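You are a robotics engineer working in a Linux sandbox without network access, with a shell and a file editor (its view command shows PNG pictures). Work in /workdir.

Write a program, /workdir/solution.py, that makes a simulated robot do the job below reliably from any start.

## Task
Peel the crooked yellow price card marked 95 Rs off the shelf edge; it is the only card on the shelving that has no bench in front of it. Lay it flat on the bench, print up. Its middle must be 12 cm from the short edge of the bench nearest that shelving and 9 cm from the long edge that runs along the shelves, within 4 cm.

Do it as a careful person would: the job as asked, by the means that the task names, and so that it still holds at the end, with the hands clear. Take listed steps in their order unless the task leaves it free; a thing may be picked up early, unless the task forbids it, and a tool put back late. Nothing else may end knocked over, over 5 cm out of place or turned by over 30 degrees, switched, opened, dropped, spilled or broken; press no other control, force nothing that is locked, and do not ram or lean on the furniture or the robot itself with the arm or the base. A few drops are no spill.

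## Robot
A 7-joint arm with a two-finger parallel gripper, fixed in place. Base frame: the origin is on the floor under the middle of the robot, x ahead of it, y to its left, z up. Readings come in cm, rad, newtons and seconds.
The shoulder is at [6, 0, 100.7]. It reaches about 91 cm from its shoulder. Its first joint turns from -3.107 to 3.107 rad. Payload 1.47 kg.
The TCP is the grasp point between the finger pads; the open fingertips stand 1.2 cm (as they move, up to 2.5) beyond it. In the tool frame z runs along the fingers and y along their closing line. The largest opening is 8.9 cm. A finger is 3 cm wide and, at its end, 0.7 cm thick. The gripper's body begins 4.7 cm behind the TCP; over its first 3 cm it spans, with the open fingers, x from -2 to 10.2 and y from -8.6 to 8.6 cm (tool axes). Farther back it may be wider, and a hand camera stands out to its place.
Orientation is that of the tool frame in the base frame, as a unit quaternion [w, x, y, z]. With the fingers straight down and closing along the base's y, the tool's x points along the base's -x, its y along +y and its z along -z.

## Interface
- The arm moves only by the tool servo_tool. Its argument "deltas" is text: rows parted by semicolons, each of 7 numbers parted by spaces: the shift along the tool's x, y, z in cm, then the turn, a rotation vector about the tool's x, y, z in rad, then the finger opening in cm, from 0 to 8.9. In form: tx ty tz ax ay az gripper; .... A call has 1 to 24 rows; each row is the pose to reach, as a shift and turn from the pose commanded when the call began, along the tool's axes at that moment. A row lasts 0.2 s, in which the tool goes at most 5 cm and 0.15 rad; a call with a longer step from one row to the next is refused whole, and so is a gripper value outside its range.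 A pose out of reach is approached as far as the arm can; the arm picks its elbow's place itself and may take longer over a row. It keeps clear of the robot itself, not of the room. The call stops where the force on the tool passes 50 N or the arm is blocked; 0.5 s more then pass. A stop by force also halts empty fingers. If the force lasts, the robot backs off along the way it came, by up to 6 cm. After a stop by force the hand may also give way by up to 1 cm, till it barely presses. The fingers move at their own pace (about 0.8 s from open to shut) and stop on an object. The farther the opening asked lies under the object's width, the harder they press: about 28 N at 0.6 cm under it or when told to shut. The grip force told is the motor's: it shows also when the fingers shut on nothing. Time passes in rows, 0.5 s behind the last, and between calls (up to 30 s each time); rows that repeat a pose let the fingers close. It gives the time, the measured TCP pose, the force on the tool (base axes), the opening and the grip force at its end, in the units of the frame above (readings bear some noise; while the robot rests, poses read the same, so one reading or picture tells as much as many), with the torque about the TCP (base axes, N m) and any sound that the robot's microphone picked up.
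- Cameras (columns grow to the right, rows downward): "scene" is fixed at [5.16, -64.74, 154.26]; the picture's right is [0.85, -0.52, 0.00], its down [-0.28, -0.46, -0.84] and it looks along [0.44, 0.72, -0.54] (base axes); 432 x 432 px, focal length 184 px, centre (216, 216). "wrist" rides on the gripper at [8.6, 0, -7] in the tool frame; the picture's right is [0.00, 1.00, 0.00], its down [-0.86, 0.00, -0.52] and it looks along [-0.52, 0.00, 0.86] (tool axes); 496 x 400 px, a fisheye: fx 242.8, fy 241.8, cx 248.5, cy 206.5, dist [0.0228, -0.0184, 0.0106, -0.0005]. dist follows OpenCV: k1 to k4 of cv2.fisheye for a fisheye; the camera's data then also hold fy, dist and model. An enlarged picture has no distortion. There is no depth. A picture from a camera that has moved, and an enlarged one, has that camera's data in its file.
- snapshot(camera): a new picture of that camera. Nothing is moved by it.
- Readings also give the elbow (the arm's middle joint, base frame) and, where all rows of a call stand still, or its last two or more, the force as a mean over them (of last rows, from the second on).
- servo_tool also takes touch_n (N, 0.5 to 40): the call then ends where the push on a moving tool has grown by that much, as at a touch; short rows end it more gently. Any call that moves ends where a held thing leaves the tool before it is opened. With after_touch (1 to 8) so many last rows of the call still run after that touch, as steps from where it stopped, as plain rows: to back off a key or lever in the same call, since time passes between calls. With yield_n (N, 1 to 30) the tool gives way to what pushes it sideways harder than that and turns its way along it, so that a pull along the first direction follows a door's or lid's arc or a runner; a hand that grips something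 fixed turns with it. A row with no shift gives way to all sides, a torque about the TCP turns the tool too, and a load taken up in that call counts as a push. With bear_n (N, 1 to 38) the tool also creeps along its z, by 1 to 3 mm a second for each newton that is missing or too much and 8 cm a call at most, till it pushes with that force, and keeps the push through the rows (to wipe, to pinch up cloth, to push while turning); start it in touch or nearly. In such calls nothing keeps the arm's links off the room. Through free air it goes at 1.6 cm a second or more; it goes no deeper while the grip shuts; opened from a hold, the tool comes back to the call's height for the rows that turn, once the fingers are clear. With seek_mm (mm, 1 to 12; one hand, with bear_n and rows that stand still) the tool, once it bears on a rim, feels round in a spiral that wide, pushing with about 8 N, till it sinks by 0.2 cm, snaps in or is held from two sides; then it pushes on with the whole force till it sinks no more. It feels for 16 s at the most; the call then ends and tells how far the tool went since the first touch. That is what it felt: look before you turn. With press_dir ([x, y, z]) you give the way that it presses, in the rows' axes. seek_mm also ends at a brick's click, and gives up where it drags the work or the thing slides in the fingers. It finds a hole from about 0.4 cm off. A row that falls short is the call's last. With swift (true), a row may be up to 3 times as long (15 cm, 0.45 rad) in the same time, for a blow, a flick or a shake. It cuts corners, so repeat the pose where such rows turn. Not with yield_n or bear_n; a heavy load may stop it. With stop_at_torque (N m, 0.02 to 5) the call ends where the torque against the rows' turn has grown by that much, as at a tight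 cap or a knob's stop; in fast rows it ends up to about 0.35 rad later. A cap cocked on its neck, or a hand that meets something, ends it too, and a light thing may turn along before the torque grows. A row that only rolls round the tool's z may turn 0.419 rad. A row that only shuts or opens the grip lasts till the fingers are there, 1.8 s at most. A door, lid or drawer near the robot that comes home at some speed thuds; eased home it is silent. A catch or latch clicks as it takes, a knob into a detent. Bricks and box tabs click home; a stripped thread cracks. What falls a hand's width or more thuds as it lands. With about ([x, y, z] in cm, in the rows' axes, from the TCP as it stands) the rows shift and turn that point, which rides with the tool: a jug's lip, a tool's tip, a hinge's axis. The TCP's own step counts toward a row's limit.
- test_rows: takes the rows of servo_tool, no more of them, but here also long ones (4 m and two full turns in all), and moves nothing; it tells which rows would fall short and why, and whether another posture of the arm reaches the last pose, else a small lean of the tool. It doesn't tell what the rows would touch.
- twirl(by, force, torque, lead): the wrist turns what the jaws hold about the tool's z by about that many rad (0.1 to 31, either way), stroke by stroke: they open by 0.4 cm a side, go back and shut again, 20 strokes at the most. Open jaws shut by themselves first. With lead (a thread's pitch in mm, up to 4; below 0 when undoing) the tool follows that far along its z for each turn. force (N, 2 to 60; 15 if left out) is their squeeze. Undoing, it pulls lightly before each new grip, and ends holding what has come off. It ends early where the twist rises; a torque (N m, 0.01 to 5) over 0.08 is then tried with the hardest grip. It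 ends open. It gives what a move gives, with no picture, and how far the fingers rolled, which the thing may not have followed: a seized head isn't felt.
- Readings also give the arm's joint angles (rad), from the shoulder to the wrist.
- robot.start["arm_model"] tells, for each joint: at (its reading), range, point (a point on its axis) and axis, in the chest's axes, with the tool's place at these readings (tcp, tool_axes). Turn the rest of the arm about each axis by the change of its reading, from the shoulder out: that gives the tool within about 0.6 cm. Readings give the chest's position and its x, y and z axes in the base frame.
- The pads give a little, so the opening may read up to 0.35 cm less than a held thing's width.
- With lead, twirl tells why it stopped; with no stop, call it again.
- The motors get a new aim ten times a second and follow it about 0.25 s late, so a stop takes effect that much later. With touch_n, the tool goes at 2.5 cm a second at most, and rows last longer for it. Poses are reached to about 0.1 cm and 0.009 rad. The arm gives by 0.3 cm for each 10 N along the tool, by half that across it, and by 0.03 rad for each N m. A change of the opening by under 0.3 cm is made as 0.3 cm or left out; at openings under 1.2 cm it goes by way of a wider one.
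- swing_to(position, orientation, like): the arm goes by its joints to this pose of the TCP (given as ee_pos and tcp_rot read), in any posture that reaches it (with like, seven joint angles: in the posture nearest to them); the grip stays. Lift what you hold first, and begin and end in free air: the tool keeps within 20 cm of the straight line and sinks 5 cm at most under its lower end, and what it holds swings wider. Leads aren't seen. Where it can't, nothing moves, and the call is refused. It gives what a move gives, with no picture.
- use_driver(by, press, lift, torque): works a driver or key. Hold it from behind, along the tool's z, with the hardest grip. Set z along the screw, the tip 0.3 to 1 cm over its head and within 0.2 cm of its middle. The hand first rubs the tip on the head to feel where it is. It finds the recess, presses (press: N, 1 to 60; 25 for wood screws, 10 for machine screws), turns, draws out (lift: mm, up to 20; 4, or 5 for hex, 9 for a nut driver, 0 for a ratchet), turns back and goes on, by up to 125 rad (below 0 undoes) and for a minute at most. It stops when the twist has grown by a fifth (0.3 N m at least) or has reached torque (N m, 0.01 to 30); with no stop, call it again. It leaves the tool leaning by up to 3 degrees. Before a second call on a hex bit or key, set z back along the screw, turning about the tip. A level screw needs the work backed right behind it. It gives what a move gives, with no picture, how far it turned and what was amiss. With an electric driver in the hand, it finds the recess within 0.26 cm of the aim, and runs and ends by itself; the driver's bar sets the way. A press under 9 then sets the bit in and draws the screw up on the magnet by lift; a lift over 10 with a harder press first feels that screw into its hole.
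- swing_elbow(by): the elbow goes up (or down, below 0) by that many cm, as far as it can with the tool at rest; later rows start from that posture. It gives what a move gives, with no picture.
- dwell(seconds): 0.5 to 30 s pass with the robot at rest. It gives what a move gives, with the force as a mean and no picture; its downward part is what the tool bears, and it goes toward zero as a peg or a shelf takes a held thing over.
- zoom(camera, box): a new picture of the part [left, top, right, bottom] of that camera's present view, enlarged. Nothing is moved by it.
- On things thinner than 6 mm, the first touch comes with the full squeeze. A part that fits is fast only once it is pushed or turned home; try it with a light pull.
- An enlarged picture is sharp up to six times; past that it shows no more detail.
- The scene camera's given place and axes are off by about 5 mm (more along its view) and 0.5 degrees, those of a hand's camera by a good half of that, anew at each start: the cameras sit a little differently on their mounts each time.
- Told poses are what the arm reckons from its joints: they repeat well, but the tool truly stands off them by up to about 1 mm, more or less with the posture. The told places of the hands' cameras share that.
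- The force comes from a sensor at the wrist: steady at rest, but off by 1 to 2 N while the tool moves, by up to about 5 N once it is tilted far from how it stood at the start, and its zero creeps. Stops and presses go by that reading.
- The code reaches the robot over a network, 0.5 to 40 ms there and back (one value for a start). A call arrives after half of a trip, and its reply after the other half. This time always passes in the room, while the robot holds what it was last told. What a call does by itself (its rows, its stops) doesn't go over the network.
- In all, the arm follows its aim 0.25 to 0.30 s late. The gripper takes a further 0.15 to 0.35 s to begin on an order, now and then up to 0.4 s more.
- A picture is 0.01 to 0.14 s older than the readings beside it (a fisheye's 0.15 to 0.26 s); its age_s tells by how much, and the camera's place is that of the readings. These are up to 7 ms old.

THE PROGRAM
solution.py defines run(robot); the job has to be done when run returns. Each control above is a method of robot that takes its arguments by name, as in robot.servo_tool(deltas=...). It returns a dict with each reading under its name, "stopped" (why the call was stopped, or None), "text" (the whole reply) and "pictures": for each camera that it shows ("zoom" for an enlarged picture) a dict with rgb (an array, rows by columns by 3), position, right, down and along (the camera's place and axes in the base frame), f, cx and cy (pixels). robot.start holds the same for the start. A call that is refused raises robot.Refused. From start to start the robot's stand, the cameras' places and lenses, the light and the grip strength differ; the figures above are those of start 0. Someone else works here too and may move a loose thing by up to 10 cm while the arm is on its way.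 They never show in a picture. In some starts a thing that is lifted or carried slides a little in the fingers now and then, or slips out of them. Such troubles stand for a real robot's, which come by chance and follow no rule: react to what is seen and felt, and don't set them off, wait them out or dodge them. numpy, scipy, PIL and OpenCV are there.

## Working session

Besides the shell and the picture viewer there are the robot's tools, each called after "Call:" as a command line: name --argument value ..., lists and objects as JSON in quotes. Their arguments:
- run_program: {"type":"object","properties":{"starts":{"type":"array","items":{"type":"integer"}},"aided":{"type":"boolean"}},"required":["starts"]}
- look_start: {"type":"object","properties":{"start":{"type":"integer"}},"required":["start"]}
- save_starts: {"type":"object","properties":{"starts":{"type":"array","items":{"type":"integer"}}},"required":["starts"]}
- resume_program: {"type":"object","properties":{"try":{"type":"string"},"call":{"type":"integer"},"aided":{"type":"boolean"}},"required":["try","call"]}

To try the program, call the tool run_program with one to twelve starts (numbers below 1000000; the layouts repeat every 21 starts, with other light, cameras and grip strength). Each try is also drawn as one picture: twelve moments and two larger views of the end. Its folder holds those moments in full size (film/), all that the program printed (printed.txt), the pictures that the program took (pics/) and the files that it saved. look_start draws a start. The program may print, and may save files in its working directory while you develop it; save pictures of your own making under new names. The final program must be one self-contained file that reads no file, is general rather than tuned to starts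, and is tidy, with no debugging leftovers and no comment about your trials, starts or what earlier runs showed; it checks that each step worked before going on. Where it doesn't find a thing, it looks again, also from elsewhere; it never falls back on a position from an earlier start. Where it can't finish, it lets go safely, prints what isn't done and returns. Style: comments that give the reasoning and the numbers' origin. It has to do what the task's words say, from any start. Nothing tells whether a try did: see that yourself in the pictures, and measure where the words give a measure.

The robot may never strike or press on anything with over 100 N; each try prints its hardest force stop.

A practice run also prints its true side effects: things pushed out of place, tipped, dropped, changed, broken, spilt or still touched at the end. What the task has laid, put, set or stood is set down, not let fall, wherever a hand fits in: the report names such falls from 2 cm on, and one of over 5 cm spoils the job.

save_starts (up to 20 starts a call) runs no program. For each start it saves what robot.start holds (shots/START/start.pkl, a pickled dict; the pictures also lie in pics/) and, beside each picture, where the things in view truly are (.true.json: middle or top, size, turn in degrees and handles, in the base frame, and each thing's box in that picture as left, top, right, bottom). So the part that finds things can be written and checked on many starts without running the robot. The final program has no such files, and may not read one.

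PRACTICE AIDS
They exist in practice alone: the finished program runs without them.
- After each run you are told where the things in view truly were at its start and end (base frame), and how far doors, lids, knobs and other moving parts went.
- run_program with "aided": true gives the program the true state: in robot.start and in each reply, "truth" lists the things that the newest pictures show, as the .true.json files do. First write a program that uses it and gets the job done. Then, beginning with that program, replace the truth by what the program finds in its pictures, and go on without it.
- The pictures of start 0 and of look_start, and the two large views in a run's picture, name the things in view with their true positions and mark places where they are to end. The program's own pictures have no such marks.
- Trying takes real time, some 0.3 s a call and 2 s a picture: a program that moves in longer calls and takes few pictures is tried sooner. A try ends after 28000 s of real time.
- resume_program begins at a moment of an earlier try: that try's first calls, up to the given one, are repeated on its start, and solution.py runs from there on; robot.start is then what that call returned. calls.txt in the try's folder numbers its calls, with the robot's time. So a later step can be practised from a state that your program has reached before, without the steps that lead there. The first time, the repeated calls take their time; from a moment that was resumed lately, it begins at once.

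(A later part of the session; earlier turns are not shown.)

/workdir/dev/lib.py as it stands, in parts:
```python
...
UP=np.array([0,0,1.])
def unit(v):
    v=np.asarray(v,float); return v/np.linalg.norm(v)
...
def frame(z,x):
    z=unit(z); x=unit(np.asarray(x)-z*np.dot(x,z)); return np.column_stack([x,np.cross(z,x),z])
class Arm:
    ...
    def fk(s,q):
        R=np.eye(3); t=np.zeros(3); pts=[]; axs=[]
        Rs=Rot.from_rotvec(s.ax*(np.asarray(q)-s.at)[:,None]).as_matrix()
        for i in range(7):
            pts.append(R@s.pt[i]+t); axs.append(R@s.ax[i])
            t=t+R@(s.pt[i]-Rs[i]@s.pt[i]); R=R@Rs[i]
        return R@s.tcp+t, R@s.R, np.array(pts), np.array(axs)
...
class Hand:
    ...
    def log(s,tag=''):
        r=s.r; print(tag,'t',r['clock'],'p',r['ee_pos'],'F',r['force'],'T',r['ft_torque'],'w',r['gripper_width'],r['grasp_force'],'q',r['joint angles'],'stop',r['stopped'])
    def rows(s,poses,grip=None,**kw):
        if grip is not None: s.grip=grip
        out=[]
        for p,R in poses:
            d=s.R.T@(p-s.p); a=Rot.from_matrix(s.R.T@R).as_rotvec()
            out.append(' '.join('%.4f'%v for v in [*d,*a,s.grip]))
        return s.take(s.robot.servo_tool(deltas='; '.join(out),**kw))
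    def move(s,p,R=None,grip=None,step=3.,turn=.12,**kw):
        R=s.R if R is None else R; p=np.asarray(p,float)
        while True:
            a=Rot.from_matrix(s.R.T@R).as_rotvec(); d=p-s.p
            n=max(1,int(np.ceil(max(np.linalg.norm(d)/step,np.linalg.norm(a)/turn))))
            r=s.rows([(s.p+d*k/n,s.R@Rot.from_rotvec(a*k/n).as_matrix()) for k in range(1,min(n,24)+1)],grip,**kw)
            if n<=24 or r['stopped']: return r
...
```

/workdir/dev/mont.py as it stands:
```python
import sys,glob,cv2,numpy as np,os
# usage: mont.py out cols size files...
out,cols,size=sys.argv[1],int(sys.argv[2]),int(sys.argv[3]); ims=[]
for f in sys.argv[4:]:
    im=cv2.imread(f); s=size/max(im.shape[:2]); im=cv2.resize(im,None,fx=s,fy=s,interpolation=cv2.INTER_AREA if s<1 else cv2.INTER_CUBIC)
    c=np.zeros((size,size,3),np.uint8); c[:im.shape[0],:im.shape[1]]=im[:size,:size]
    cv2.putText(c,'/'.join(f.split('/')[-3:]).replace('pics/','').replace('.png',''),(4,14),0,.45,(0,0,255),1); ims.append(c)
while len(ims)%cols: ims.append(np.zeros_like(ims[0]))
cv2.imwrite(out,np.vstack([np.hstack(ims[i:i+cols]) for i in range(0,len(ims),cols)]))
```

View /workdir/dev/m.png

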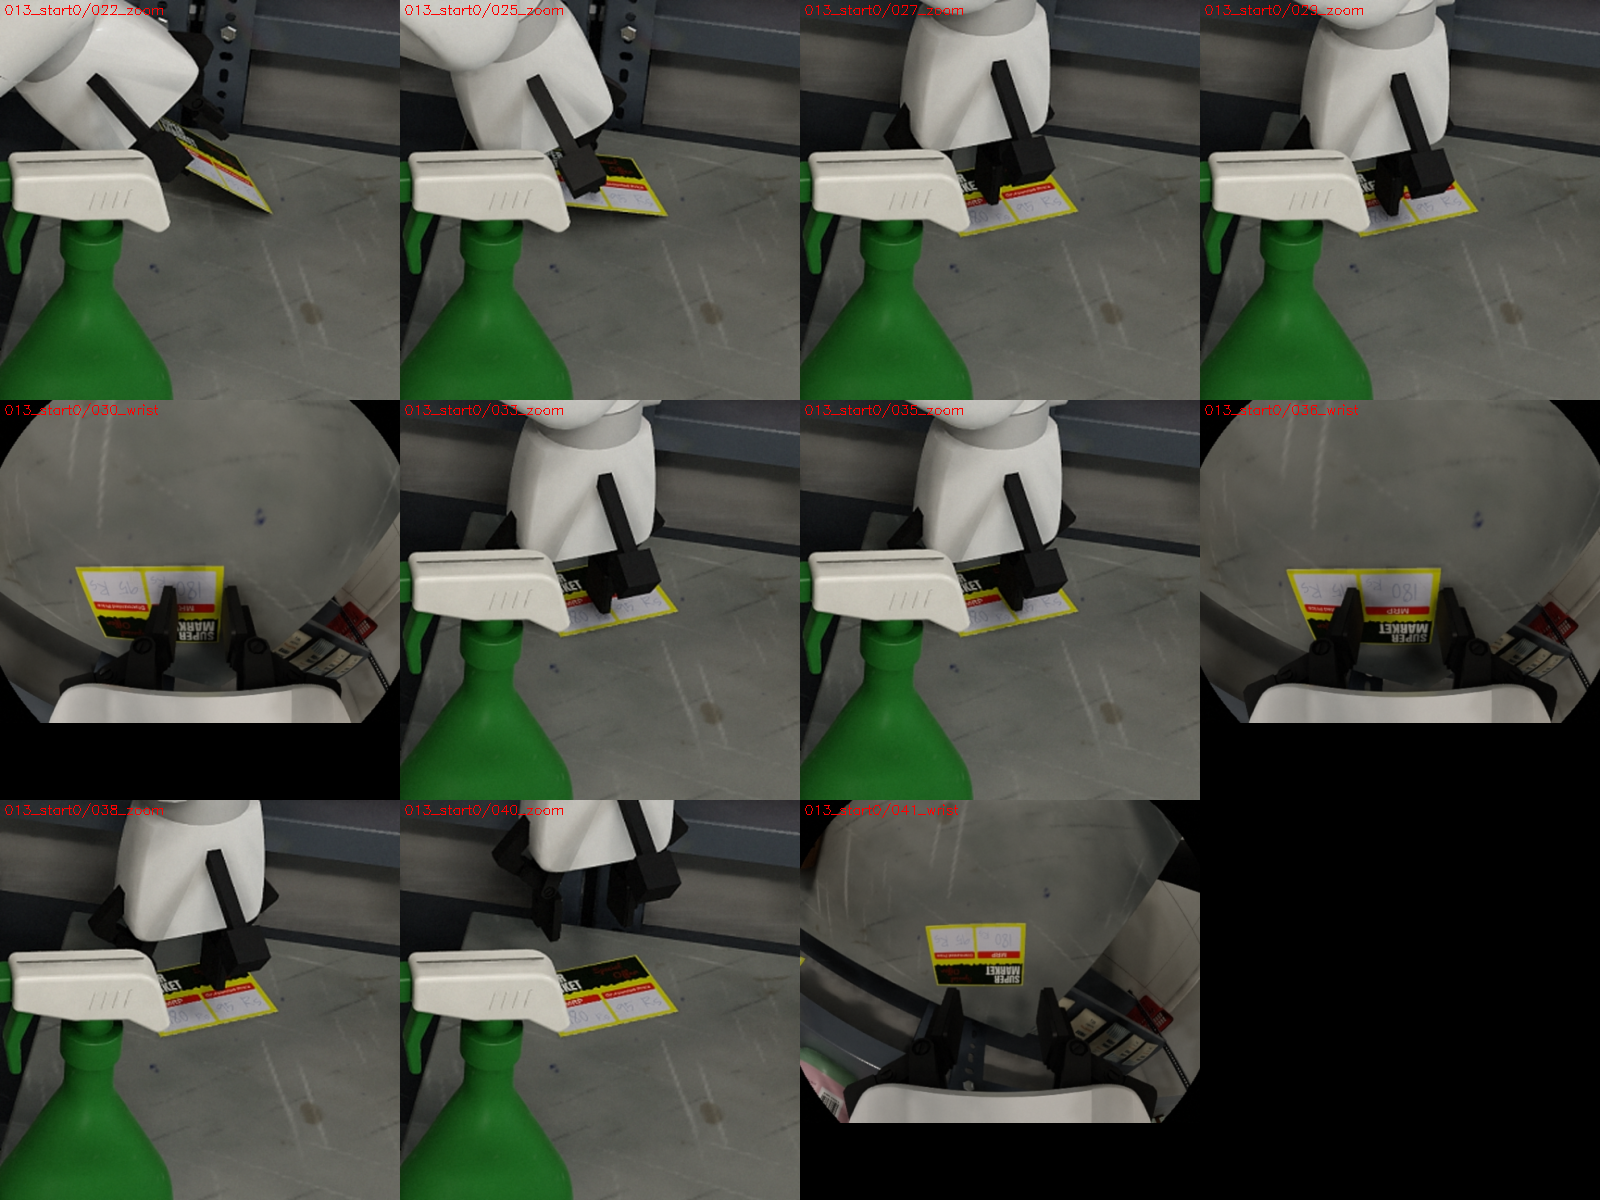

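Call:
resume_program --try "013_start0" --call 15 --aided true

```text
start 0: the program ran to its end; ended at 52 s after 16 calls; force stops 0; side effects: card end is still touched; card end doesn't lie flat; picture: runs/014_start0/film.png
truly, at the start (base frame, cm): price card middle [57.0, 27.8, 125.3], turned -45.0 degrees; pricing bench top top [97.6, -50.9, 80.0], turned -45.0 degrees; toilet cleaner bottle middle [56.7, 43.6, 100.0], turned -35.0 degrees; toilet cleaner bottle middle [59.3, 37.7, 138.8], turned -39.0 degrees; toilet cleaner bottle middle [45.4, 52.9, 138.8], turned -42.0 degrees; bath cleaner bottle middle [33.7, 63.9, 100.0], turned -48.0 degrees; toilet cleaner bottle middle [69.5, 29.0, 138.8], turned -37.0 degrees; nozzle cap middle [58.2, 38.6, 149.6], turned -39.0 degrees; bleach bottle middle [55.7, 57.4, 140.8], turned -15.0 degrees; bath cleaner bottle middle [45.0, 68.8, 100.0], turned -37.0 degrees; spray bottle trigger middle [38.8, -15.8, 102.5], turned to -0.0 degrees (shut 0.0, open 20.0)
truly, at the end (base frame, cm): price card middle [63.0, 3.3, 84.4], turned -11.0 degrees; pricing bench top top [97.6, -50.9, 80.0], turned -45.0 degrees; hand wash pouch middle [90.7, 6.9, 103.1], turned -43.0 degrees; spray bottle middle [42.1, -17.3, 93.5], turned -25.0 degrees; price card middle [93.3, -8.5, 86.8], turned -45.0 degrees; blank price card middle [85.0, -21.0, 84.4], turned -45.0 degrees; price card middle [81.5, -24.5, 84.4], turned -45.0 degrees; sponge middle [53.0, -27.6, 81.6]; card block middle [81.3, -24.7, 81.3], turned -45.0 degrees; price card middle [78.0, -28.1, 84.4], turned -45.0 degrees; spray bottle trigger middle [38.8, -15.8, 102.5], turned to -0.0 degrees (shut 0.0, open 20.0); stock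 card middle [68.6, -41.7, 80.0], turned -45.0 degrees; price card middle [88.7, -3.9, 125.5], turned -45.0 degrees
truly, parts that move: spray bottle trigger turns from 0 (shut) to 20 (open) degrees: -0 at the start, -0 to -0 on the way, -0 at the end
      card [68.2, 1.8, 83.1] -14.0 38 [80.0, 86.2] in tool [-1.24  2.93  4.89]
50 [ 0.801  0.483 -0.902  2.257 -0.892 -0.192  2.861]
      card [66.3, 2.3, 81.2] -14.0 14 [80.0, 82.5] in tool [-1.31  0.72  4.1 ]
54 [ 0.471  0.372 -0.527  2.22  -0.843 -0.014  2.707]
      card [66.4, 2.2, 81.3] -14.0 15 [80.0, 82.6] in tool [-1.26  0.4   3.84]
58 [ 0.255  0.347 -0.278  2.196 -0.674  0.091  2.506]
      card [66.6, 2.2, 81.3] -14.0 15 [80.0, 82.6] in tool [-1.35  0.14  3.68]
62 [ 0.11   0.349 -0.106  2.161 -0.511  0.187  2.334]
      card [66.6, 2.2, 81.3] -14.0 15 [80.0, 82.6] in tool [-1.21 -0.09  3.42]
66 [ 0.033  0.361 -0.012  2.107 -0.396  0.29   2.218]
      card [66.7, 2.1, 81.4] -14.0 16 [80.0, 82.8] in tool [-1.24 -0.2   3.17]
70 [-0.016  0.382  0.045  2.054 -0.316  0.38   2.135]
      card [66.8, 2.1, 81.4] -14.0 16 [80.0, 82.7] in tool [-1.3  -0.48  2.91]
74 [-0.049  0.415  0.089  1.977 -0.244  0.499  2.058]
      card [66.9, 2.1, 81.4] -14.0 16 [80.0, 82.8] in tool [-1.3  -0.66  2.63]
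78 [-0.073  0.445  0.117  1.906 -0.194  0.602  2.005]
      card [66.9, 2.1, 81.5] -14.0 17 [80.0, 82.9] in tool [-1.21 -0.78  2.4 ]
82 [-0.093  0.49   0.134  1.824 -0.152  0.705  1.962]
      card [67.1, 2.0, 81.4] -14.0 16 [80.0, 82.8] in tool [-1.25 -0.94  2.07]
86 [-0.101  0.531  0.143  1.747 -0.126  0.801  1.937]
      card [67.2, 2.0, 81.4] -14.0 16 [80.0, 82.9] in tool [-1.25 -1.03  1.84]
90 [-0.106  0.579  0.148  1.655 -0.105  0.911  1.918]
      card [67.3, 2.0, 81.4] -14.0 17 [80.0, 82.9] in tool [-1.34 -1.16  1.51]
      card [65.4, 2.5, 81.4] -14.0 16 [80.0, 82.9] in tool [-1.25 -1.19  1.52]
      card [63.0, 3.3, 84.4] -11.0 64 [80.0, 88.8] in tool [-1.38  1.35  4.5 ]
```

```bash
cd /workdir; cat >> dev/lib.py <<'E'
CAM_AT=np.array([8.6,0,-7.]); 
def aim(arm,eye,target,ref,tilt=.12):
    a=np.arctan2(.52,.86)-tilt; view=np.array([-np.sin(a),0,np.cos(a)])
    lo,hi=arm.rng[:,0]+.25,arm.rng[:,1]-.25; lo[5]=.35; hi[5]=2.0; hi[3]=2.4
    W=np.array([.5,.3,1.5,.3,1.,.6,1.])
    def res(q):
        P,Q,_,_=arm.fk(q); e=P+Q@CAM_AT
        return np.r_[.7*(e-eye),20*(Q@view-unit(target-e)),W*(q-ref)]
    return least_squares(res,np.clip(ref,lo+1e-3,hi-1e-3),bounds=(lo,hi),max_nfev=60).x
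def glide(h,q,grip=None):
    q0=h.q.copy(); p0=h.p.copy(); p1=h.arm.fk(q)[0]
    ts=np.linspace(0,1,41); Rs=[h.arm.fk(q0+(q-q0)*t)[1] for t in ts]
    turn=max(Rot.from_matrix(a.T@b).magnitude() for a,b in zip(Rs,Rs[1:]))*40
    N=max(1,int(np.ceil(max(np.linalg.norm(p1-p0)/4,turn/.13))))
    poses=[(p0+(p1-p0)*k/N,h.arm.fk(q0+(q-q0)*k/N)[1]) for k in range(1,N+1)]
    for i in range(0,N,22):
        r=h.rows(poses[i:i+22],grip)
        if r['stopped']: break
    return r
E
cat > dev/kin3.py <<'E'
import sys,pickle; sys.path.insert(0,'dev')
from lib import *
np.set_printoptions(precision=2,suppress=True,linewidth=200)
d=pickle.load(open('shots/0/start.pkl','rb')); A=Arm(d)
u=unit([1,-1,0]); n=unit([1,1,0]); S=np.array([u,n,UP])
def show(tag,q,eye,t):
    P,R,pts,_=A.fk(q); e=P+R@CAM_AT
    print(tag,q,'eye',S@e,'tcp',S@P,'elbow',S@pts[3],'wrist',S@pts[5],'z',S@R[:,2],'x',S@R[:,0])
def ref(t,q5=-.5,q7=-2.2): return np.array([np.arctan2(t[1],t[0]-6),-.3,0,1.8,q5,1.0,q7])
for az in [25,-25,75]:
    dvec=np.array([np.cos(np.radians(az)),np.sin(np.radians(az)),0]); eye=np.array([6,0,135.])+dvec*24; t=eye+dvec*40-UP*17
    show('S%d'%az,aim(A,eye,t,ref(t)),eye,t)
for nn in [60,70]:
    c=20.65*u+nn*n+125.3*UP
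    for du,dn,dz in [(-10,-26,5),(8,-26,5),(-14,-18,-4)]:
        eye=c+du*u+dn*n+dz*UP; show('C',aim(A,eye,c,ref(c)),eye,c)
    for du,dn in [(-8,-30),(8,-20),(22,-32)]:
        eye=c+du*u+dn*n; eye[2]=126; t=c+u*15-n*15; t[2]=80; show('B',aim(A,eye,t,ref(eye,0,-1.6)),eye,t)
E
python3 dev/kin3.py
```

```text
S25 [ 1.06 -0.84 -0.35  1.86 -0.28  1.26 -2.53] eye [ 12.37  26.79 134.98] tcp [ 18.26  36.19 135.17] elbow [ 10.96 -13.03 123.99] wrist [ 16.08  13.2  146.76] z [ 0.06  0.72 -0.69] x [-0.63 -0.51 -0.59]
S-25 [ 0.19 -0.84 -0.35  1.86 -0.28  1.26 -2.53] eye [ 26.74  12.51 134.98] tcp [ 37.72  14.04 135.17] elbow [ -4.68 -12.   123.99] wrist [ 18.71   0.94 146.76] z [ 0.59  0.41 -0.69] x [-0.8   0.16 -0.59]
S75 [ 1.93 -0.84 -0.35  1.86 -0.28  1.26 -2.53] eye [ -7.81  24.96 134.98] tcp [-11.22  35.51 135.17] elbow [ 21.8   -1.72 124.  ] wrist [  4.98  19.07 146.76] z [-0.51  0.51 -0.69] x [-0.02 -0.81 -0.59]
C [ 0.93 -0.75 -0.2   2.06 -0.45  0.89 -2.65] eye [ 10.56  34.02 130.29] tcp [ 14.93  43.72 133.4 ] elbow [  7.71 -11.61 125.65] wrist [  9.83  19.7  141.4 ] z [ 0.26  0.79 -0.56] x [-0.3  -0.49 -0.82]
C [ 2.37 -1.71 -0.49  1.59 -0.96  1.54 -2.16] eye [ 28.66  33.96 130.3 ] tcp [ 30.25  44.92 129.92] elbow [ 33.86   7.27 101.15] wrist [ 44.98  23.71 130.12] z [-0.63  0.72 -0.28] x [-0.7  -0.69 -0.18]
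C [ 0.3  -0.74  0.28  2.37 -0.83  0.35 -1.94] eye [  6.69  41.91 121.47] tcp [ 12.7   48.63 127.93] elbow [ -4.53  -9.26 125.74] wrist [  4.18  24.4  130.65] z [ 0.55  0.8  -0.25] x [-0.25 -0.13 -0.96]
B [ 0.28 -0.97 -0.14  2.35  0.12  1.24 -1.61] eye [ 12.64  30.02 126.  ] tcp [ 20.52  29.47 118.22] elbow [ -5.4  -14.58 121.65] wrist [ 13.94  11.32 135.37] z [ 0.09  0.53 -0.84] x [-0.84  0.49  0.22]
B [-0.02 -0.36 -0.1   1.96  0.39  1.3  -1.51] eye [ 28.63  40.01 125.99] tcp [ 32.55  36.74 116.15] elbow [  0.74   0.16 129.98] wrist [ 27.83  21.52 136.48] z [-0.06  0.46 -0.89] x [-0.51  0.75  0.42]
B [-0.49 -0.27 -0.12  1.99  0.76  1.45 -1.44] eye [ 42.63  28.03 126.  ] tcp [ 41.    26.75 115.11] elbow [  1.63   2.77 130.32] wrist [ 36.11   8.81 133.04] z [-0.11  0.7  -0.71] x [0.1  0.72 0.69]
C [ 0.82 -0.41 -0.12  1.85 -0.43  0.79 -2.74] eye [ 10.55  44.02 130.27] tcp [ 14.19  54.01 133.41] elbow [  5.12  -2.51 129.68] wrist [  7.92  30.36 141.7 ] z [ 0.32  0.76 -0.56] x [-0.16 -0.54 -0.82]
C [ 2.6  -1.69 -0.52  1.4  -1.09  1.46 -2.11] eye [ 28.68  43.96 130.3 ] tcp [ 30.46  54.85 129.17] elbow [ 32.42  13.82 101.67] wrist [ 44.84  33.42 128.03] z [-0.65  0.73 -0.22] x [-0.74 -0.67 -0.05]
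C [ 0.77 -0.23  0.12  1.93 -1.33  0.87 -1.88] eye [  6.65  51.97 121.49] tcp [ 11.13  59.91 127.8 ] elbow [  3.59   2.67 130.42] wrist [ -0.21  37.43 133.58] z [ 0.68  0.69 -0.24] x [ 0.03 -0.36 -0.93]
B [ 0.38 -0.63 -0.09  2.17  0.13  1.11 -1.6 ] eye [ 12.64  40.01 126.  ] tcp [ 20.79  39.87 118.49] elbow [ -0.48  -8.04 127.4 ] wrist [ 15.46  21.96 136.31] z [ 0.07  0.5  -0.87] x [-0.89  0.42  0.17]
B [ 0.07 -0.08 -0.04  1.69  0.39  1.29 -1.48] eye [ 28.63  50.01 125.99] tcp [ 33.02  47.03 116.25] elbow [  6.33   6.34 130.32] wrist [ 29.91  31.56 136.7 ] z [-0.1   0.43 -0.9 ] x [-0.59  0.7   0.4 ]
B [-0.33 -0.11 -0.07  1.85  0.8   1.35 -1.45] eye [ 42.63  38.03 126.01] tcp [ 41.75  36.8  115.02] elbow [  6.07   4.73 130.41] wrist [ 38.53  17.97 132.4 ] z [-0.17  0.69 -0.7 ] x [-0.04  0.71  0.71]
```

```bash
cd /workdir; sed -i 's/W=np.array(\[.5,.3,1.5,.3,1.,.6,1.\])/W=np.array([1.5,.5,4,.5,1.5,1.,1.5])/' dev/lib.py; cat >> dev/lib.py <<'E'
def project(pic,P):
    d=np.asarray(P,float)-pic['position']; x,y,z=d@pic['right'],d@pic['down'],d@pic['along']
    if pic.get('model')=='fisheye':
        r=np.maximum(np.hypot(x,y),1e-9); t=np.arctan2(r,z); k=pic['dist']; t2=t*t
        s=t*(1+t2*(k[0]+t2*(k[1]+t2*(k[2]+t2*k[3]))))/r
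        return np.stack([pic['cx']+pic['f']*s*x,pic['cy']+pic['fy']*s*y],-1)
    return np.stack([pic['cx']+pic['f']*x/z,pic['cy']+pic.get('fy',pic['f'])*y/z],-1)
E
cat > dev/e10.py <<'E'
import pickle
def run(robot):
    h=Hand(robot); data={}
    c=np.array([t for t in robot.start['truth'] if t['name']=='price card' and t['centre'][2]>120][0]['centre'])
    u=unit([1,-1,0]); n=unit([1,1,0]); data['c']=c
    def ref(t,q5=-.5,q7=-2.2): return np.array([np.arctan2(t[1],t[0]-6),-.3,0,1.8,q5,1.0,q7])
    def shot(tag,zoom=False):
        h.log(tag); pic=robot.snapshot(camera='wrist')['pictures']['wrist']; data[tag]=dict(pic=pic,p=h.p,R=h.R,q=h.q)
        if zoom:
            px=project(pic,c); r=pic['f']*8.5/np.linalg.norm(c-pic['position'])
            box=[int(max(0,px[0]-r)),int(max(0,px[1]-r)),int(min(496,px[0]+r)),int(min(400,px[1]+r))]
            data[tag]['zoom']=robot.zoom(camera='wrist',box=box)['pictures']['zoom']; data[tag]['box']=box
    h.move(np.r_[h.p[:2],120])
    dvec=np.array([np.cos(np.radians(25)),np.sin(np.radians(25)),0]); eye=np.array([6,0,135.])+dvec*24; t=eye+dvec*40-UP*17
    glide(h,aim(h.arm,eye,t,ref(t))); shot('S',True)
    for i,(du,dn) in enumerate([(-8,-32),(8,-22),(22,-34)]):
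        eye=c+du*u+dn*n; eye[2]=128; t=c+u*15-n*15; t[2]=80; glide(h,aim(h.arm,eye,t,ref(eye,0,-1.6))); shot('B%d'%i)
    for i,(du,dn,dz,q5) in enumerate([(-9,-26,5,-.5),(-16,-19,-2,-1.2)]):
        eye=c+du*u+dn*n+dz*UP; glide(h,aim(h.arm,eye,c,ref(c,q5,-2.8-q5))); shot('C%d'%i,True)
    a=np.radians(28); z=u*np.cos(a)+UP*np.sin(a); v=-u*np.sin(a)+UP*np.cos(a)
    R=frame(z,-UP); g=c-z*(4.9-2.3+2.2)-v*2
    h.move(g-z*5-n*12,R,grip=2.5,step=4); shot('C2',True)
    pickle.dump(data,open('data.pkl','wb'))
E
cat dev/lib.py dev/e10.py > solution.py
```

```text
(no output)
```

Call:
run_program --starts '[0,1,2,3]' --aided true

```text
start 0: the program ran to its end; ended at 25 s after 20 calls; force stops 0; side effects: card end doesn't lie flat; picture: runs/015_start0/film.png
truly, at the start (base frame, cm): price card middle [57.0, 27.8, 125.3], turned -45.0 degrees; pricing bench top top [97.6, -50.9, 80.0], turned -45.0 degrees; toilet cleaner bottle middle [56.7, 43.6, 100.0], turned -35.0 degrees; toilet cleaner bottle middle [59.3, 37.7, 138.8], turned -39.0 degrees; toilet cleaner bottle middle [45.4, 52.9, 138.8], turned -42.0 degrees; bath cleaner bottle middle [33.7, 63.9, 100.0], turned -48.0 degrees; toilet cleaner bottle middle [69.5, 29.0, 138.8], turned -37.0 degrees; nozzle cap middle [58.2, 38.6, 149.6], turned -39.0 degrees; bleach bottle middle [55.7, 57.4, 140.8], turned -15.0 degrees; bath cleaner bottle middle [45.0, 68.8, 100.0], turned -37.0 degrees; spray bottle trigger middle [38.8, -15.8, 102.5], turned to -0.0 degrees (shut 0.0, open 20.0)
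truly, at the end (base frame, cm): price card middle [57.0, 27.8, 125.3], turned -45.0 degrees; pricing bench top top [97.6, -50.9, 80.0], turned -45.0 degrees; toilet cleaner bottle middle [59.3, 37.7, 138.8], turned -39.0 degrees; toilet cleaner bottle middle [56.7, 43.6, 100.0], turned -35.0 degrees; toilet cleaner bottle middle [69.5, 29.0, 138.8], turned -37.0 degrees; toilet cleaner bottle middle [45.4, 52.9, 138.8], turned -42.0 degrees; nozzle cap middle [58.2, 38.6, 149.6], turned -39.0 degrees; nozzle cap middle [68.4, 29.9, 149.6], turned -37.0 degrees; bleach bottle middle [55.7, 57.4, 140.8], turned -15.0 degrees; nozzle cap middle [44.3, 53.9, 149.6], turned -42.0 degrees; toilet cleaner bottle middle [34.4, 64.6, 138.8], turned -49.0 degrees
truly, parts that move: spray bottle trigger turns from 0 (shut) to 20 (open) degrees: -0 at the start, -0 to -0 on the way, -0 at the end
S t 3.4 p [38.21, 13.66, 135.43] F [-0.5, -0.3, -0.1] T [0.03, -0.09, 0.01] w 8.88 0.1 q [0.689, -0.73, -0.176, 1.836, -0.065, 1.257, -2.829] stop None
B0 t 7.0 p [33.52, 5.23, 119.83] F [-0.4, -0.4, -0.3] T [0.05, -0.08, 0.03] w 8.88 0.0 q [0.14, -1.031, -0.115, 2.351, 0.229, 1.285, -1.618] stop None
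B1 t 9.3 p [47.36, 2.04, 118.12] F [-0.1, -0.1, 0.1] T [0.0, -0.03, 0.01] w 8.88 0.0 q [0.127, -0.45, -0.229, 1.998, 0.335, 1.279, -1.398] stop None
B2 t 12.1 p [46.58, -11.01, 117.02] F [0.0, -0.1, -0.1] T [0.01, -0.04, 0.02] w 8.88 0.1 q [-0.002, -0.391, -0.531, 2.011, 0.602, 1.351, -1.251] stop None
C0 t 19.1 p [41.61, 20.65, 133.43] F [-0.2, -0.5, -0.2] T [0.05, -0.08, 0.05] w 8.88 0.1 q [0.641, -0.716, -0.031, 2.07, -0.236, 0.831, -2.904] stop None
C1 t 20.9 p [41.85, 25.32, 128.8] F [-0.2, -0.6, -0.7] T [0.02, -0.12, 0.1] w 8.88 0.0 q [0.213, -0.798, 0.368, 2.349, -0.45, 0.422, -2.117] stop None
C2 t 24.5 p [42.96, 24.83, 118.98] F [-0.5, -0.5, -1.9] T [-0.34, -0.09, 0.03] w 2.48 0.1 q [0.443, 0.218, 0.78, 2.162, -1.819, 2.295, -0.99] stop None

start 1: the program ran to its end; ended at 22 s after 20 calls; force stops 0; side effects: card end doesn't lie flat; picture: runs/015_start1/film.png
truly, at the start (base frame, cm): price card middle [64.1, 34.8, 125.3], turned -45.0 degrees; pricing bench top top [104.7, -43.8, 80.0], turned -45.0 degrees; spray bottle middle [49.1, -10.2, 93.5], turned -25.0 degrees; sponge middle [60.1, -20.5, 81.6]
truly, at the end (base frame, cm): price card middle [64.1, 34.8, 125.3], turned -45.0 degrees; pricing bench top top [104.7, -43.8, 80.0], turned -45.0 degrees; nozzle cap middle [62.6, 51.5, 110.8], turned -35.0 degrees; toilet cleaner bottle middle [66.3, 44.8, 138.8], turned -39.0 degrees; toilet cleaner bottle middle [63.8, 50.7, 100.0], turned -35.0 degrees; toilet cleaner bottle middle [76.6, 36.1, 138.8], turned -37.0 degrees; toilet cleaner bottle middle [52.4, 60.0, 138.8], turned -42.0 degrees; nozzle cap middle [65.2, 45.7, 149.6], turned -39.0 degrees; nozzle cap middle [75.5, 36.9, 149.6], turned -37.0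 degrees; bleach bottle middle [62.8, 64.5, 140.8], turned -15.0 degrees; nozzle cap middle [39.8, 72.0, 110.8], turned -48.0 degrees; toilet cleaner bottle middle [41.5, 71.7, 138.8], turned -49.0 degrees
truly, parts that move: spray bottle trigger turns from 0 (shut) to 20 (open) degrees: -0 at the start, -0 to -0 on the way, -0 at the end
S t 3.9 p [38.21, 13.67, 135.45] F [1.4, 1.8, 0.2] T [-0.22, 0.19, -0.07] w 8.87 0.1 q [1.344, -0.853, -0.365, 1.801, -0.559, 1.405, -2.466] stop None
B0 t 7.6 p [41.23, 12.27, 120.12] F [0.7, 0.8, 0.9] T [-0.16, 0.18, -0.01] w 8.87 0.1 q [0.927, -0.82, -0.414, 2.189, -0.255, 1.147, -1.223] stop None
B1 t 9.4 p [55.09, 8.87, 118.04] F [0.8, 1.2, -0.4] T [-0.14, 0.1, 0.0] w 8.87 0.0 q [1.035, -0.276, -0.869, 1.759, 0.161, 1.21, -1.264] stop None
B2 t 11.3 p [53.95, -4.54, 117.03] F [1.3, 1.8, 0.3] T [-0.22, 0.16, 0.0] w 8.87 0.0 q [0.885, -0.485, -1.03, 1.923, 0.342, 1.119, -1.065] stop None
C0 t 17.4 p [48.62, 27.77, 133.31] F [2.2, 1.7, 0.8] T [-0.2, 0.3, -0.09] w 8.87 0.1 q [1.211, -0.447, -0.393, 1.834, -0.654, 0.855, -2.634] stop None
C1 t 19.1 p [48.9, 32.62, 128.97] F [2.8, 1.8, 1.0] T [-0.13, 0.3, -0.19] w 8.87 0.1 q [0.932, -0.354, -0.093, 2.004, -1.185, 0.707, -1.639] stop None
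C2 t 22.2 p [50.06, 31.8, 118.93] F [4.1, 1.0, -0.3] T [0.12, -0.34, -0.47] w 2.52 0.0 q [0.942, 0.442, 0.183, 1.782, -1.878, 2.142, -1.084] stop None

start 2: the program ran to its end; ended at 34 s after 22 calls; force stops 0; side effects: card end doesn't lie flat; picture: runs/015_start2/film.png
truly, at the start (base frame, cm): price card middle [60.5, 31.3, 125.3], turned -45.0 degrees; pricing bench top top [101.1, -47.3, 80.0], turned -45.0 degrees; spray bottle trigger middle [42.3, -12.2, 102.5], turned to -0.0 degrees (shut 0.0, open 20.0); spray bottle middle [45.6, -13.8, 93.5], turned -25.0 degrees; sponge middle [56.6, -24.0, 81.6]; stock card middle [72.1, -38.2, 80.0], turned -45.0 degrees; price card middle [81.5, -24.5, 84.4], turned -45.0 degrees
truly, at the end (base frame, cm): price card middle [60.5, 31.3, 125.3], turned -45.0 degrees; pricing bench top top [101.1, -47.3, 80.0], turned -45.0 degrees; nozzle cap middle [59.1, 48.0, 110.8], turned -35.0 degrees; toilet cleaner bottle middle [62.8, 41.2, 138.8], turned -39.0 degrees; toilet cleaner bottle middle [60.3, 47.2, 100.0], turned -35.0 degrees; toilet cleaner bottle middle [73.1, 32.5, 138.8], turned -37.0 degrees; toilet cleaner bottle middle [48.9, 56.4, 138.8], turned -42.0 degrees; nozzle cap middle [61.7, 42.1, 149.6], turned -39.0 degrees; nozzle cap middle [71.9, 33.4, 149.6], turned -37.0 degrees
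truly, parts that move: spray bottle trigger turns from 0 (shut) to 20 (open) degrees: -0 at the start, -0 to -0 on the way, -0 at the end
S t 13.5 p [38.15, 13.55, 135.47] F [-0.2, -0.2, -0.1] T [0.06, -0.02, 0.01] w 8.88 0.0 q [0.892, -0.764, -0.248, 1.84, -0.222, 1.269, -2.716] stop None
B0 t 17.0 p [37.37, 8.81, 120.03] F [-0.2, 0.2, 0.1] T [0.0, 0.0, -0.02] w 8.88 0.0 q [0.407, -0.89, -0.173, 2.283, 0.089, 1.187, -1.499] stop None
B1 t 19.2 p [51.01, 5.36, 118.06] F [0.2, -0.2, -0.1] T [0.05, 0.02, 0.02] w 8.88 0.1 q [0.401, -0.34, -0.384, 1.897, 0.283, 1.241, -1.347] stop None
B2 t 21.8 p [50.3, -7.81, 116.93] F [-0.2, -0.1, 0.0] T [0.05, -0.01, 0.0] w 8.88 0.1 q [0.265, -0.347, -0.663, 1.962, 0.585, 1.279, -1.236] stop None
C0 t 28.8 p [45.12, 24.3, 133.39] F [-0.1, -0.1, 0.0] T [0.04, 0.01, 0.01] w 8.88 0.1 q [0.754, -0.56, -0.08, 1.97, -0.372, 0.801, -2.806] stop None
C1 t 30.7 p [45.31, 28.93, 128.9] F [0.2, -0.1, -0.2] T [0.01, 0.04, 0.03] w 8.88 0.2 q [0.29, -0.59, 0.349, 2.201, -0.759, 0.464, -1.881] stop None
C2 t 34.3 p [46.59, 28.3, 118.89] F [0.3, 0.4, -0.3] T [-0.04, 0.0, 0.01] w 2.48 0.0 q [0.642, 0.342, 0.548, 1.983, -1.899, 2.269, -1.051] stop None

start 3: the program ran to its end; ended at 33 s after 22 calls; force stops 0; side effects: card end doesn't lie flat; picture: runs/015_start3/film.png
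truly, at the start (base frame, cm): price card middle [57.0, 27.8, 125.3], turned -45.0 degrees; pricing bench top top [97.6, -50.9, 80.0], turned -45.0 degrees; spray bottle trigger middle [38.8, -15.8, 102.5], turned to -0.0 degrees (shut 0.0, open 20.0); spray bottle middle [42.1, -17.3, 93.5], turned -25.0 degrees; sponge middle [53.0, -27.6, 81.6]; stock card middle [68.6, -41.7, 80.0], turned -45.0 degrees; price card middle [78.0, -28.1, 84.4], turned -45.0 degrees; price card middle [81.5, -24.6, 84.4], turned -45.0 degrees; card block middle [81.3, -24.7, 81.3], turned -45.0 degrees; blank price card middle [85.0, -21.0, 84.4], turned -45.0 degrees
truly, at the end (base frame, cm): price card middle [57.0, 27.8, 125.3], turned -45.0 degrees; pricing bench top top [97.6, -50.9, 80.0], turned -45.0 degrees; nozzle cap middle [55.6, 44.4, 110.8], turned -35.0 degrees; toilet cleaner bottle middle [59.3, 37.7, 138.8], turned -39.0 degrees; toilet cleaner bottle middle [56.7, 43.6, 100.0], turned -35.0 degrees; toilet cleaner bottle middle [69.5, 29.0, 138.8], turned -37.0 degrees; toilet cleaner bottle middle [45.4, 52.9, 138.8], turned -42.0 degrees; nozzle cap middle [58.2, 38.6, 149.6], turned -39.0 degrees; nozzle cap middle [68.4, 29.8, 149.6], turned -37.0 degrees; bleach bottle middle [55.7, 57.4, 140.8], turned -15.0 degrees; nozzle cap middle [44.3, 53.8, 149.6], turned -42.0 degrees; nozzle cap middle [32.8, 64.9, 110.8], turned -48.0 degrees; toilet cleaner bottle middle [34.4, 64.6, 138.8], turned -49.0 degrees
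truly, parts that move: spray bottle trigger turns from 0 (shut) to 20 (open) degrees: -0 at the start, -0 to -0 on the way, -0 at the end
S t 13.9 p [38.1, 13.54, 135.47] F [0.2, 0.2, -0.2] T [-0.01, -0.01, -0.03] w 8.87 0.0 q [0.902, -0.764, -0.251, 1.833, -0.225, 1.278, -2.719] stop None
B0 t 17.4 p [33.55, 5.29, 119.84] F [0.0, 0.5, 0.2] T [-0.07, 0.02, -0.04] w 8.87 0.0 q [0.316, -1.056, -0.183, 2.358, 0.096, 1.258, -1.491] stop None
B1 t 19.0 p [47.43, 2.07, 117.81] F [-0.1, 0.3, -0.2] T [-0.03, -0.01, -0.03] w 8.87 0.1 q [0.33, -0.473, -0.374, 2.007, 0.246, 1.253, -1.319] stop None
B2 t 21.1 p [46.33, -11.08, 117.21] F [0.1, 0.4, -0.1] T [-0.04, -0.01, -0.03] w 8.87 0.1 q [0.202, -0.457, -0.674, 2.016, 0.506, 1.309, -1.18] stop None
C0 t 27.4 p [41.64, 20.64, 133.28] F [0.4, 0.1, 0.0] T [-0.02, 0.04, -0.02] w 8.87 0.1 q [0.784, -0.723, -0.11, 2.068, -0.363, 0.853, -2.819] stop None
C1 t 29.1 p [41.8, 25.31, 128.93] F [-0.4, 0.2, 0.0] T [0.0, -0.02, -0.03] w 8.87 0.0 q [0.318, -0.77, 0.302, 2.334, -0.614, 0.466, -1.997] stop None
C2 t 32.7 p [43.05, 24.8, 118.92] F [0.4, 0.6, 1.1] T [0.16, 0.12, -0.07] w 2.49 0.1 q [0.719, 0.176, 0.48, 2.159, -1.768, 2.229, -0.976] stop None
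```

```bash
cd /workdir; ls runs/015_start0; python3 dev/mont.py dev/m.png 4 440 $(ls runs/015_start0/pics/*.png | tail -n +3) $(ls runs/015_start3/pics/*.png | tail -n 9)
```

```text
calls.txt
data.pkl
film
film.png
pics
printed.txt
solution.py
```

View /workdir/dev/m.png

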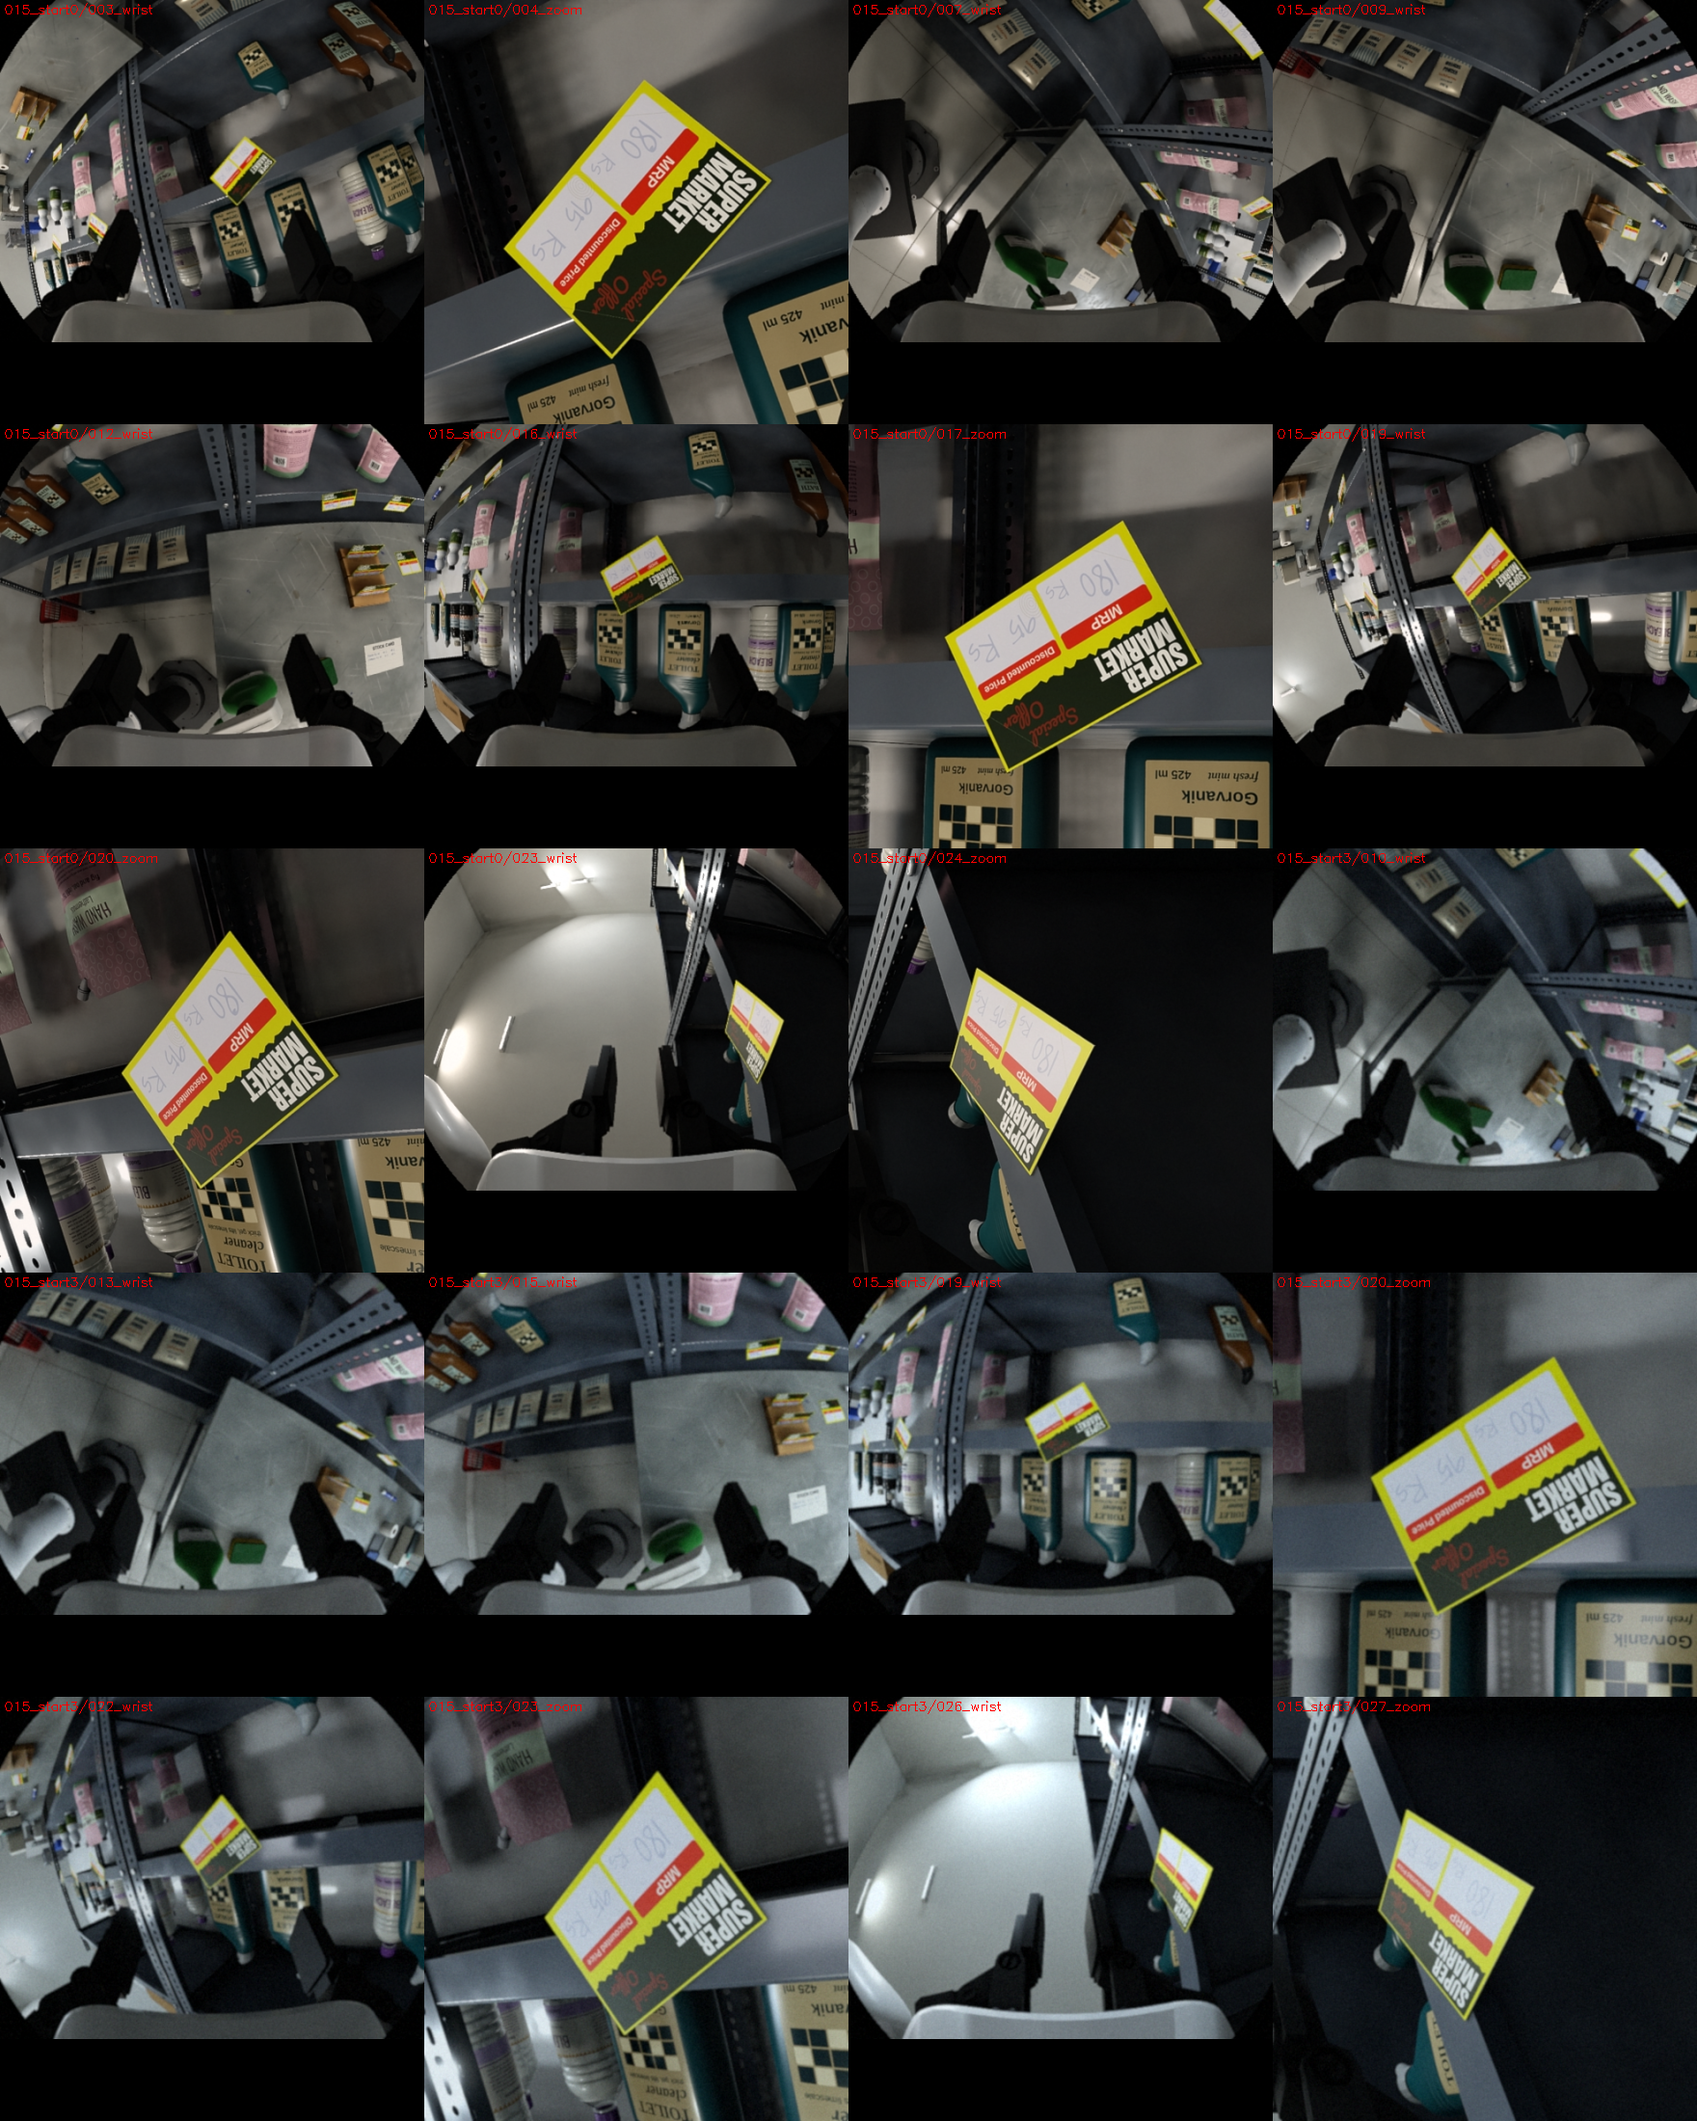

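```bash
cd /workdir; cat > dev/p1.py <<'E'
import sys,pickle,glob; sys.path.insert(0,'dev')
from lib import *
def yellowness(rgb):
    r,g,b=np.moveaxis(cv2.GaussianBlur(rgb.astype(np.float32),(0,0),.8),2,0)
    return np.minimum(r,g)-b-np.abs(r-g)
out=[];ys=[]
for f in sorted(glob.glob('runs/015*/data.pkl')):
    D=pickle.load(open(f,'rb'))
    for k in ['S','C0','C1','C2']:
        rgb=D[k]['zoom']['rgb']; y=yellowness(rgb); top=np.percentile(y,99.5)
        m=(y>.35*top).astype(np.uint8); n,lab,st,_=cv2.connectedComponentsWithStats(m); i=1+np.argmax(st[1:,4])
        hull=cv2.convexHull(np.argwhere(lab==i)[:,::-1].astype(np.int32))
        q=cv2.approxPolyDP(hull,8,True)[:,0].astype(np.float32); print(f,k,rgb.shape,top,len(q),yellowness(D[k]['pic']['rgb']).max())
        ys.append(cv2.resize(np.clip(y/top*255,0,255).astype(np.uint8),(300,300)))
        if k=='C0':
            j=np.argmax(q[:,0]); q=np.roll(q,-j,0)
            H=cv2.getPerspectiveTransform(q,np.float32([[0,0],[980,0],[980,720],[0,720]])); out.append(cv2.warpPerspective(rgb,H,(980,720)))
im=np.mean(out,0).astype(np.uint8)[:,:,::-1].copy()
for x in range(0,980,100): cv2.line(im,(x,0),(x,720),(255,0,0),1)
for x in range(0,720,100): cv2.line(im,(0,x),(980,x),(255,0,0),1)
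cv2.imwrite('dev/m.png',im); cv2.imwrite('dev/w.png',np.vstack([np.hstack(ys[i:i+4]) for i in range(0,16,4)]))
E
python3 dev/p1.py
```

```text
runs/015_start0/data.pkl S (496, 496, 3) 176.95323 4 165.84856
runs/015_start0/data.pkl C0 (496, 496, 3) 180.43275 4 156.3096
runs/015_start0/data.pkl C1 (496, 496, 3) 158.62035 4 162.60995
runs/015_start0/data.pkl C2 (496, 496, 3) 117.80988 4 122.45236
runs/015_start1/data.pkl S (496, 496, 3) 190.00142 4 151.59772
runs/015_start1/data.pkl C0 (496, 496, 3) 184.4886 4 170.63307
runs/015_start1/data.pkl C1 (496, 496, 3) 175.5382 4 173.18295
runs/015_start1/data.pkl C2 (496, 496, 3) 152.10286 4 137.17334
runs/015_start2/data.pkl S (496, 496, 3) 212.8081 4 174.84401
runs/015_start2/data.pkl C0 (496, 496, 3) 208.00743 4 197.65143
runs/015_start2/data.pkl C1 (496, 496, 3) 176.00928 4 167.20673
runs/015_start2/data.pkl C2 (496, 496, 3) 115.987495 4 127.01584
runs/015_start3/data.pkl S (496, 496, 3) 160.0541 4 165.61282
runs/015_start3/data.pkl C0 (496, 496, 3) 145.02306 4 163.4065
runs/015_start3/data.pkl C1 (496, 496, 3) 134.57973 4 134.98758
runs/015_start3/data.pkl C2 (496, 496, 3) 104.397484 4 134.80363
```

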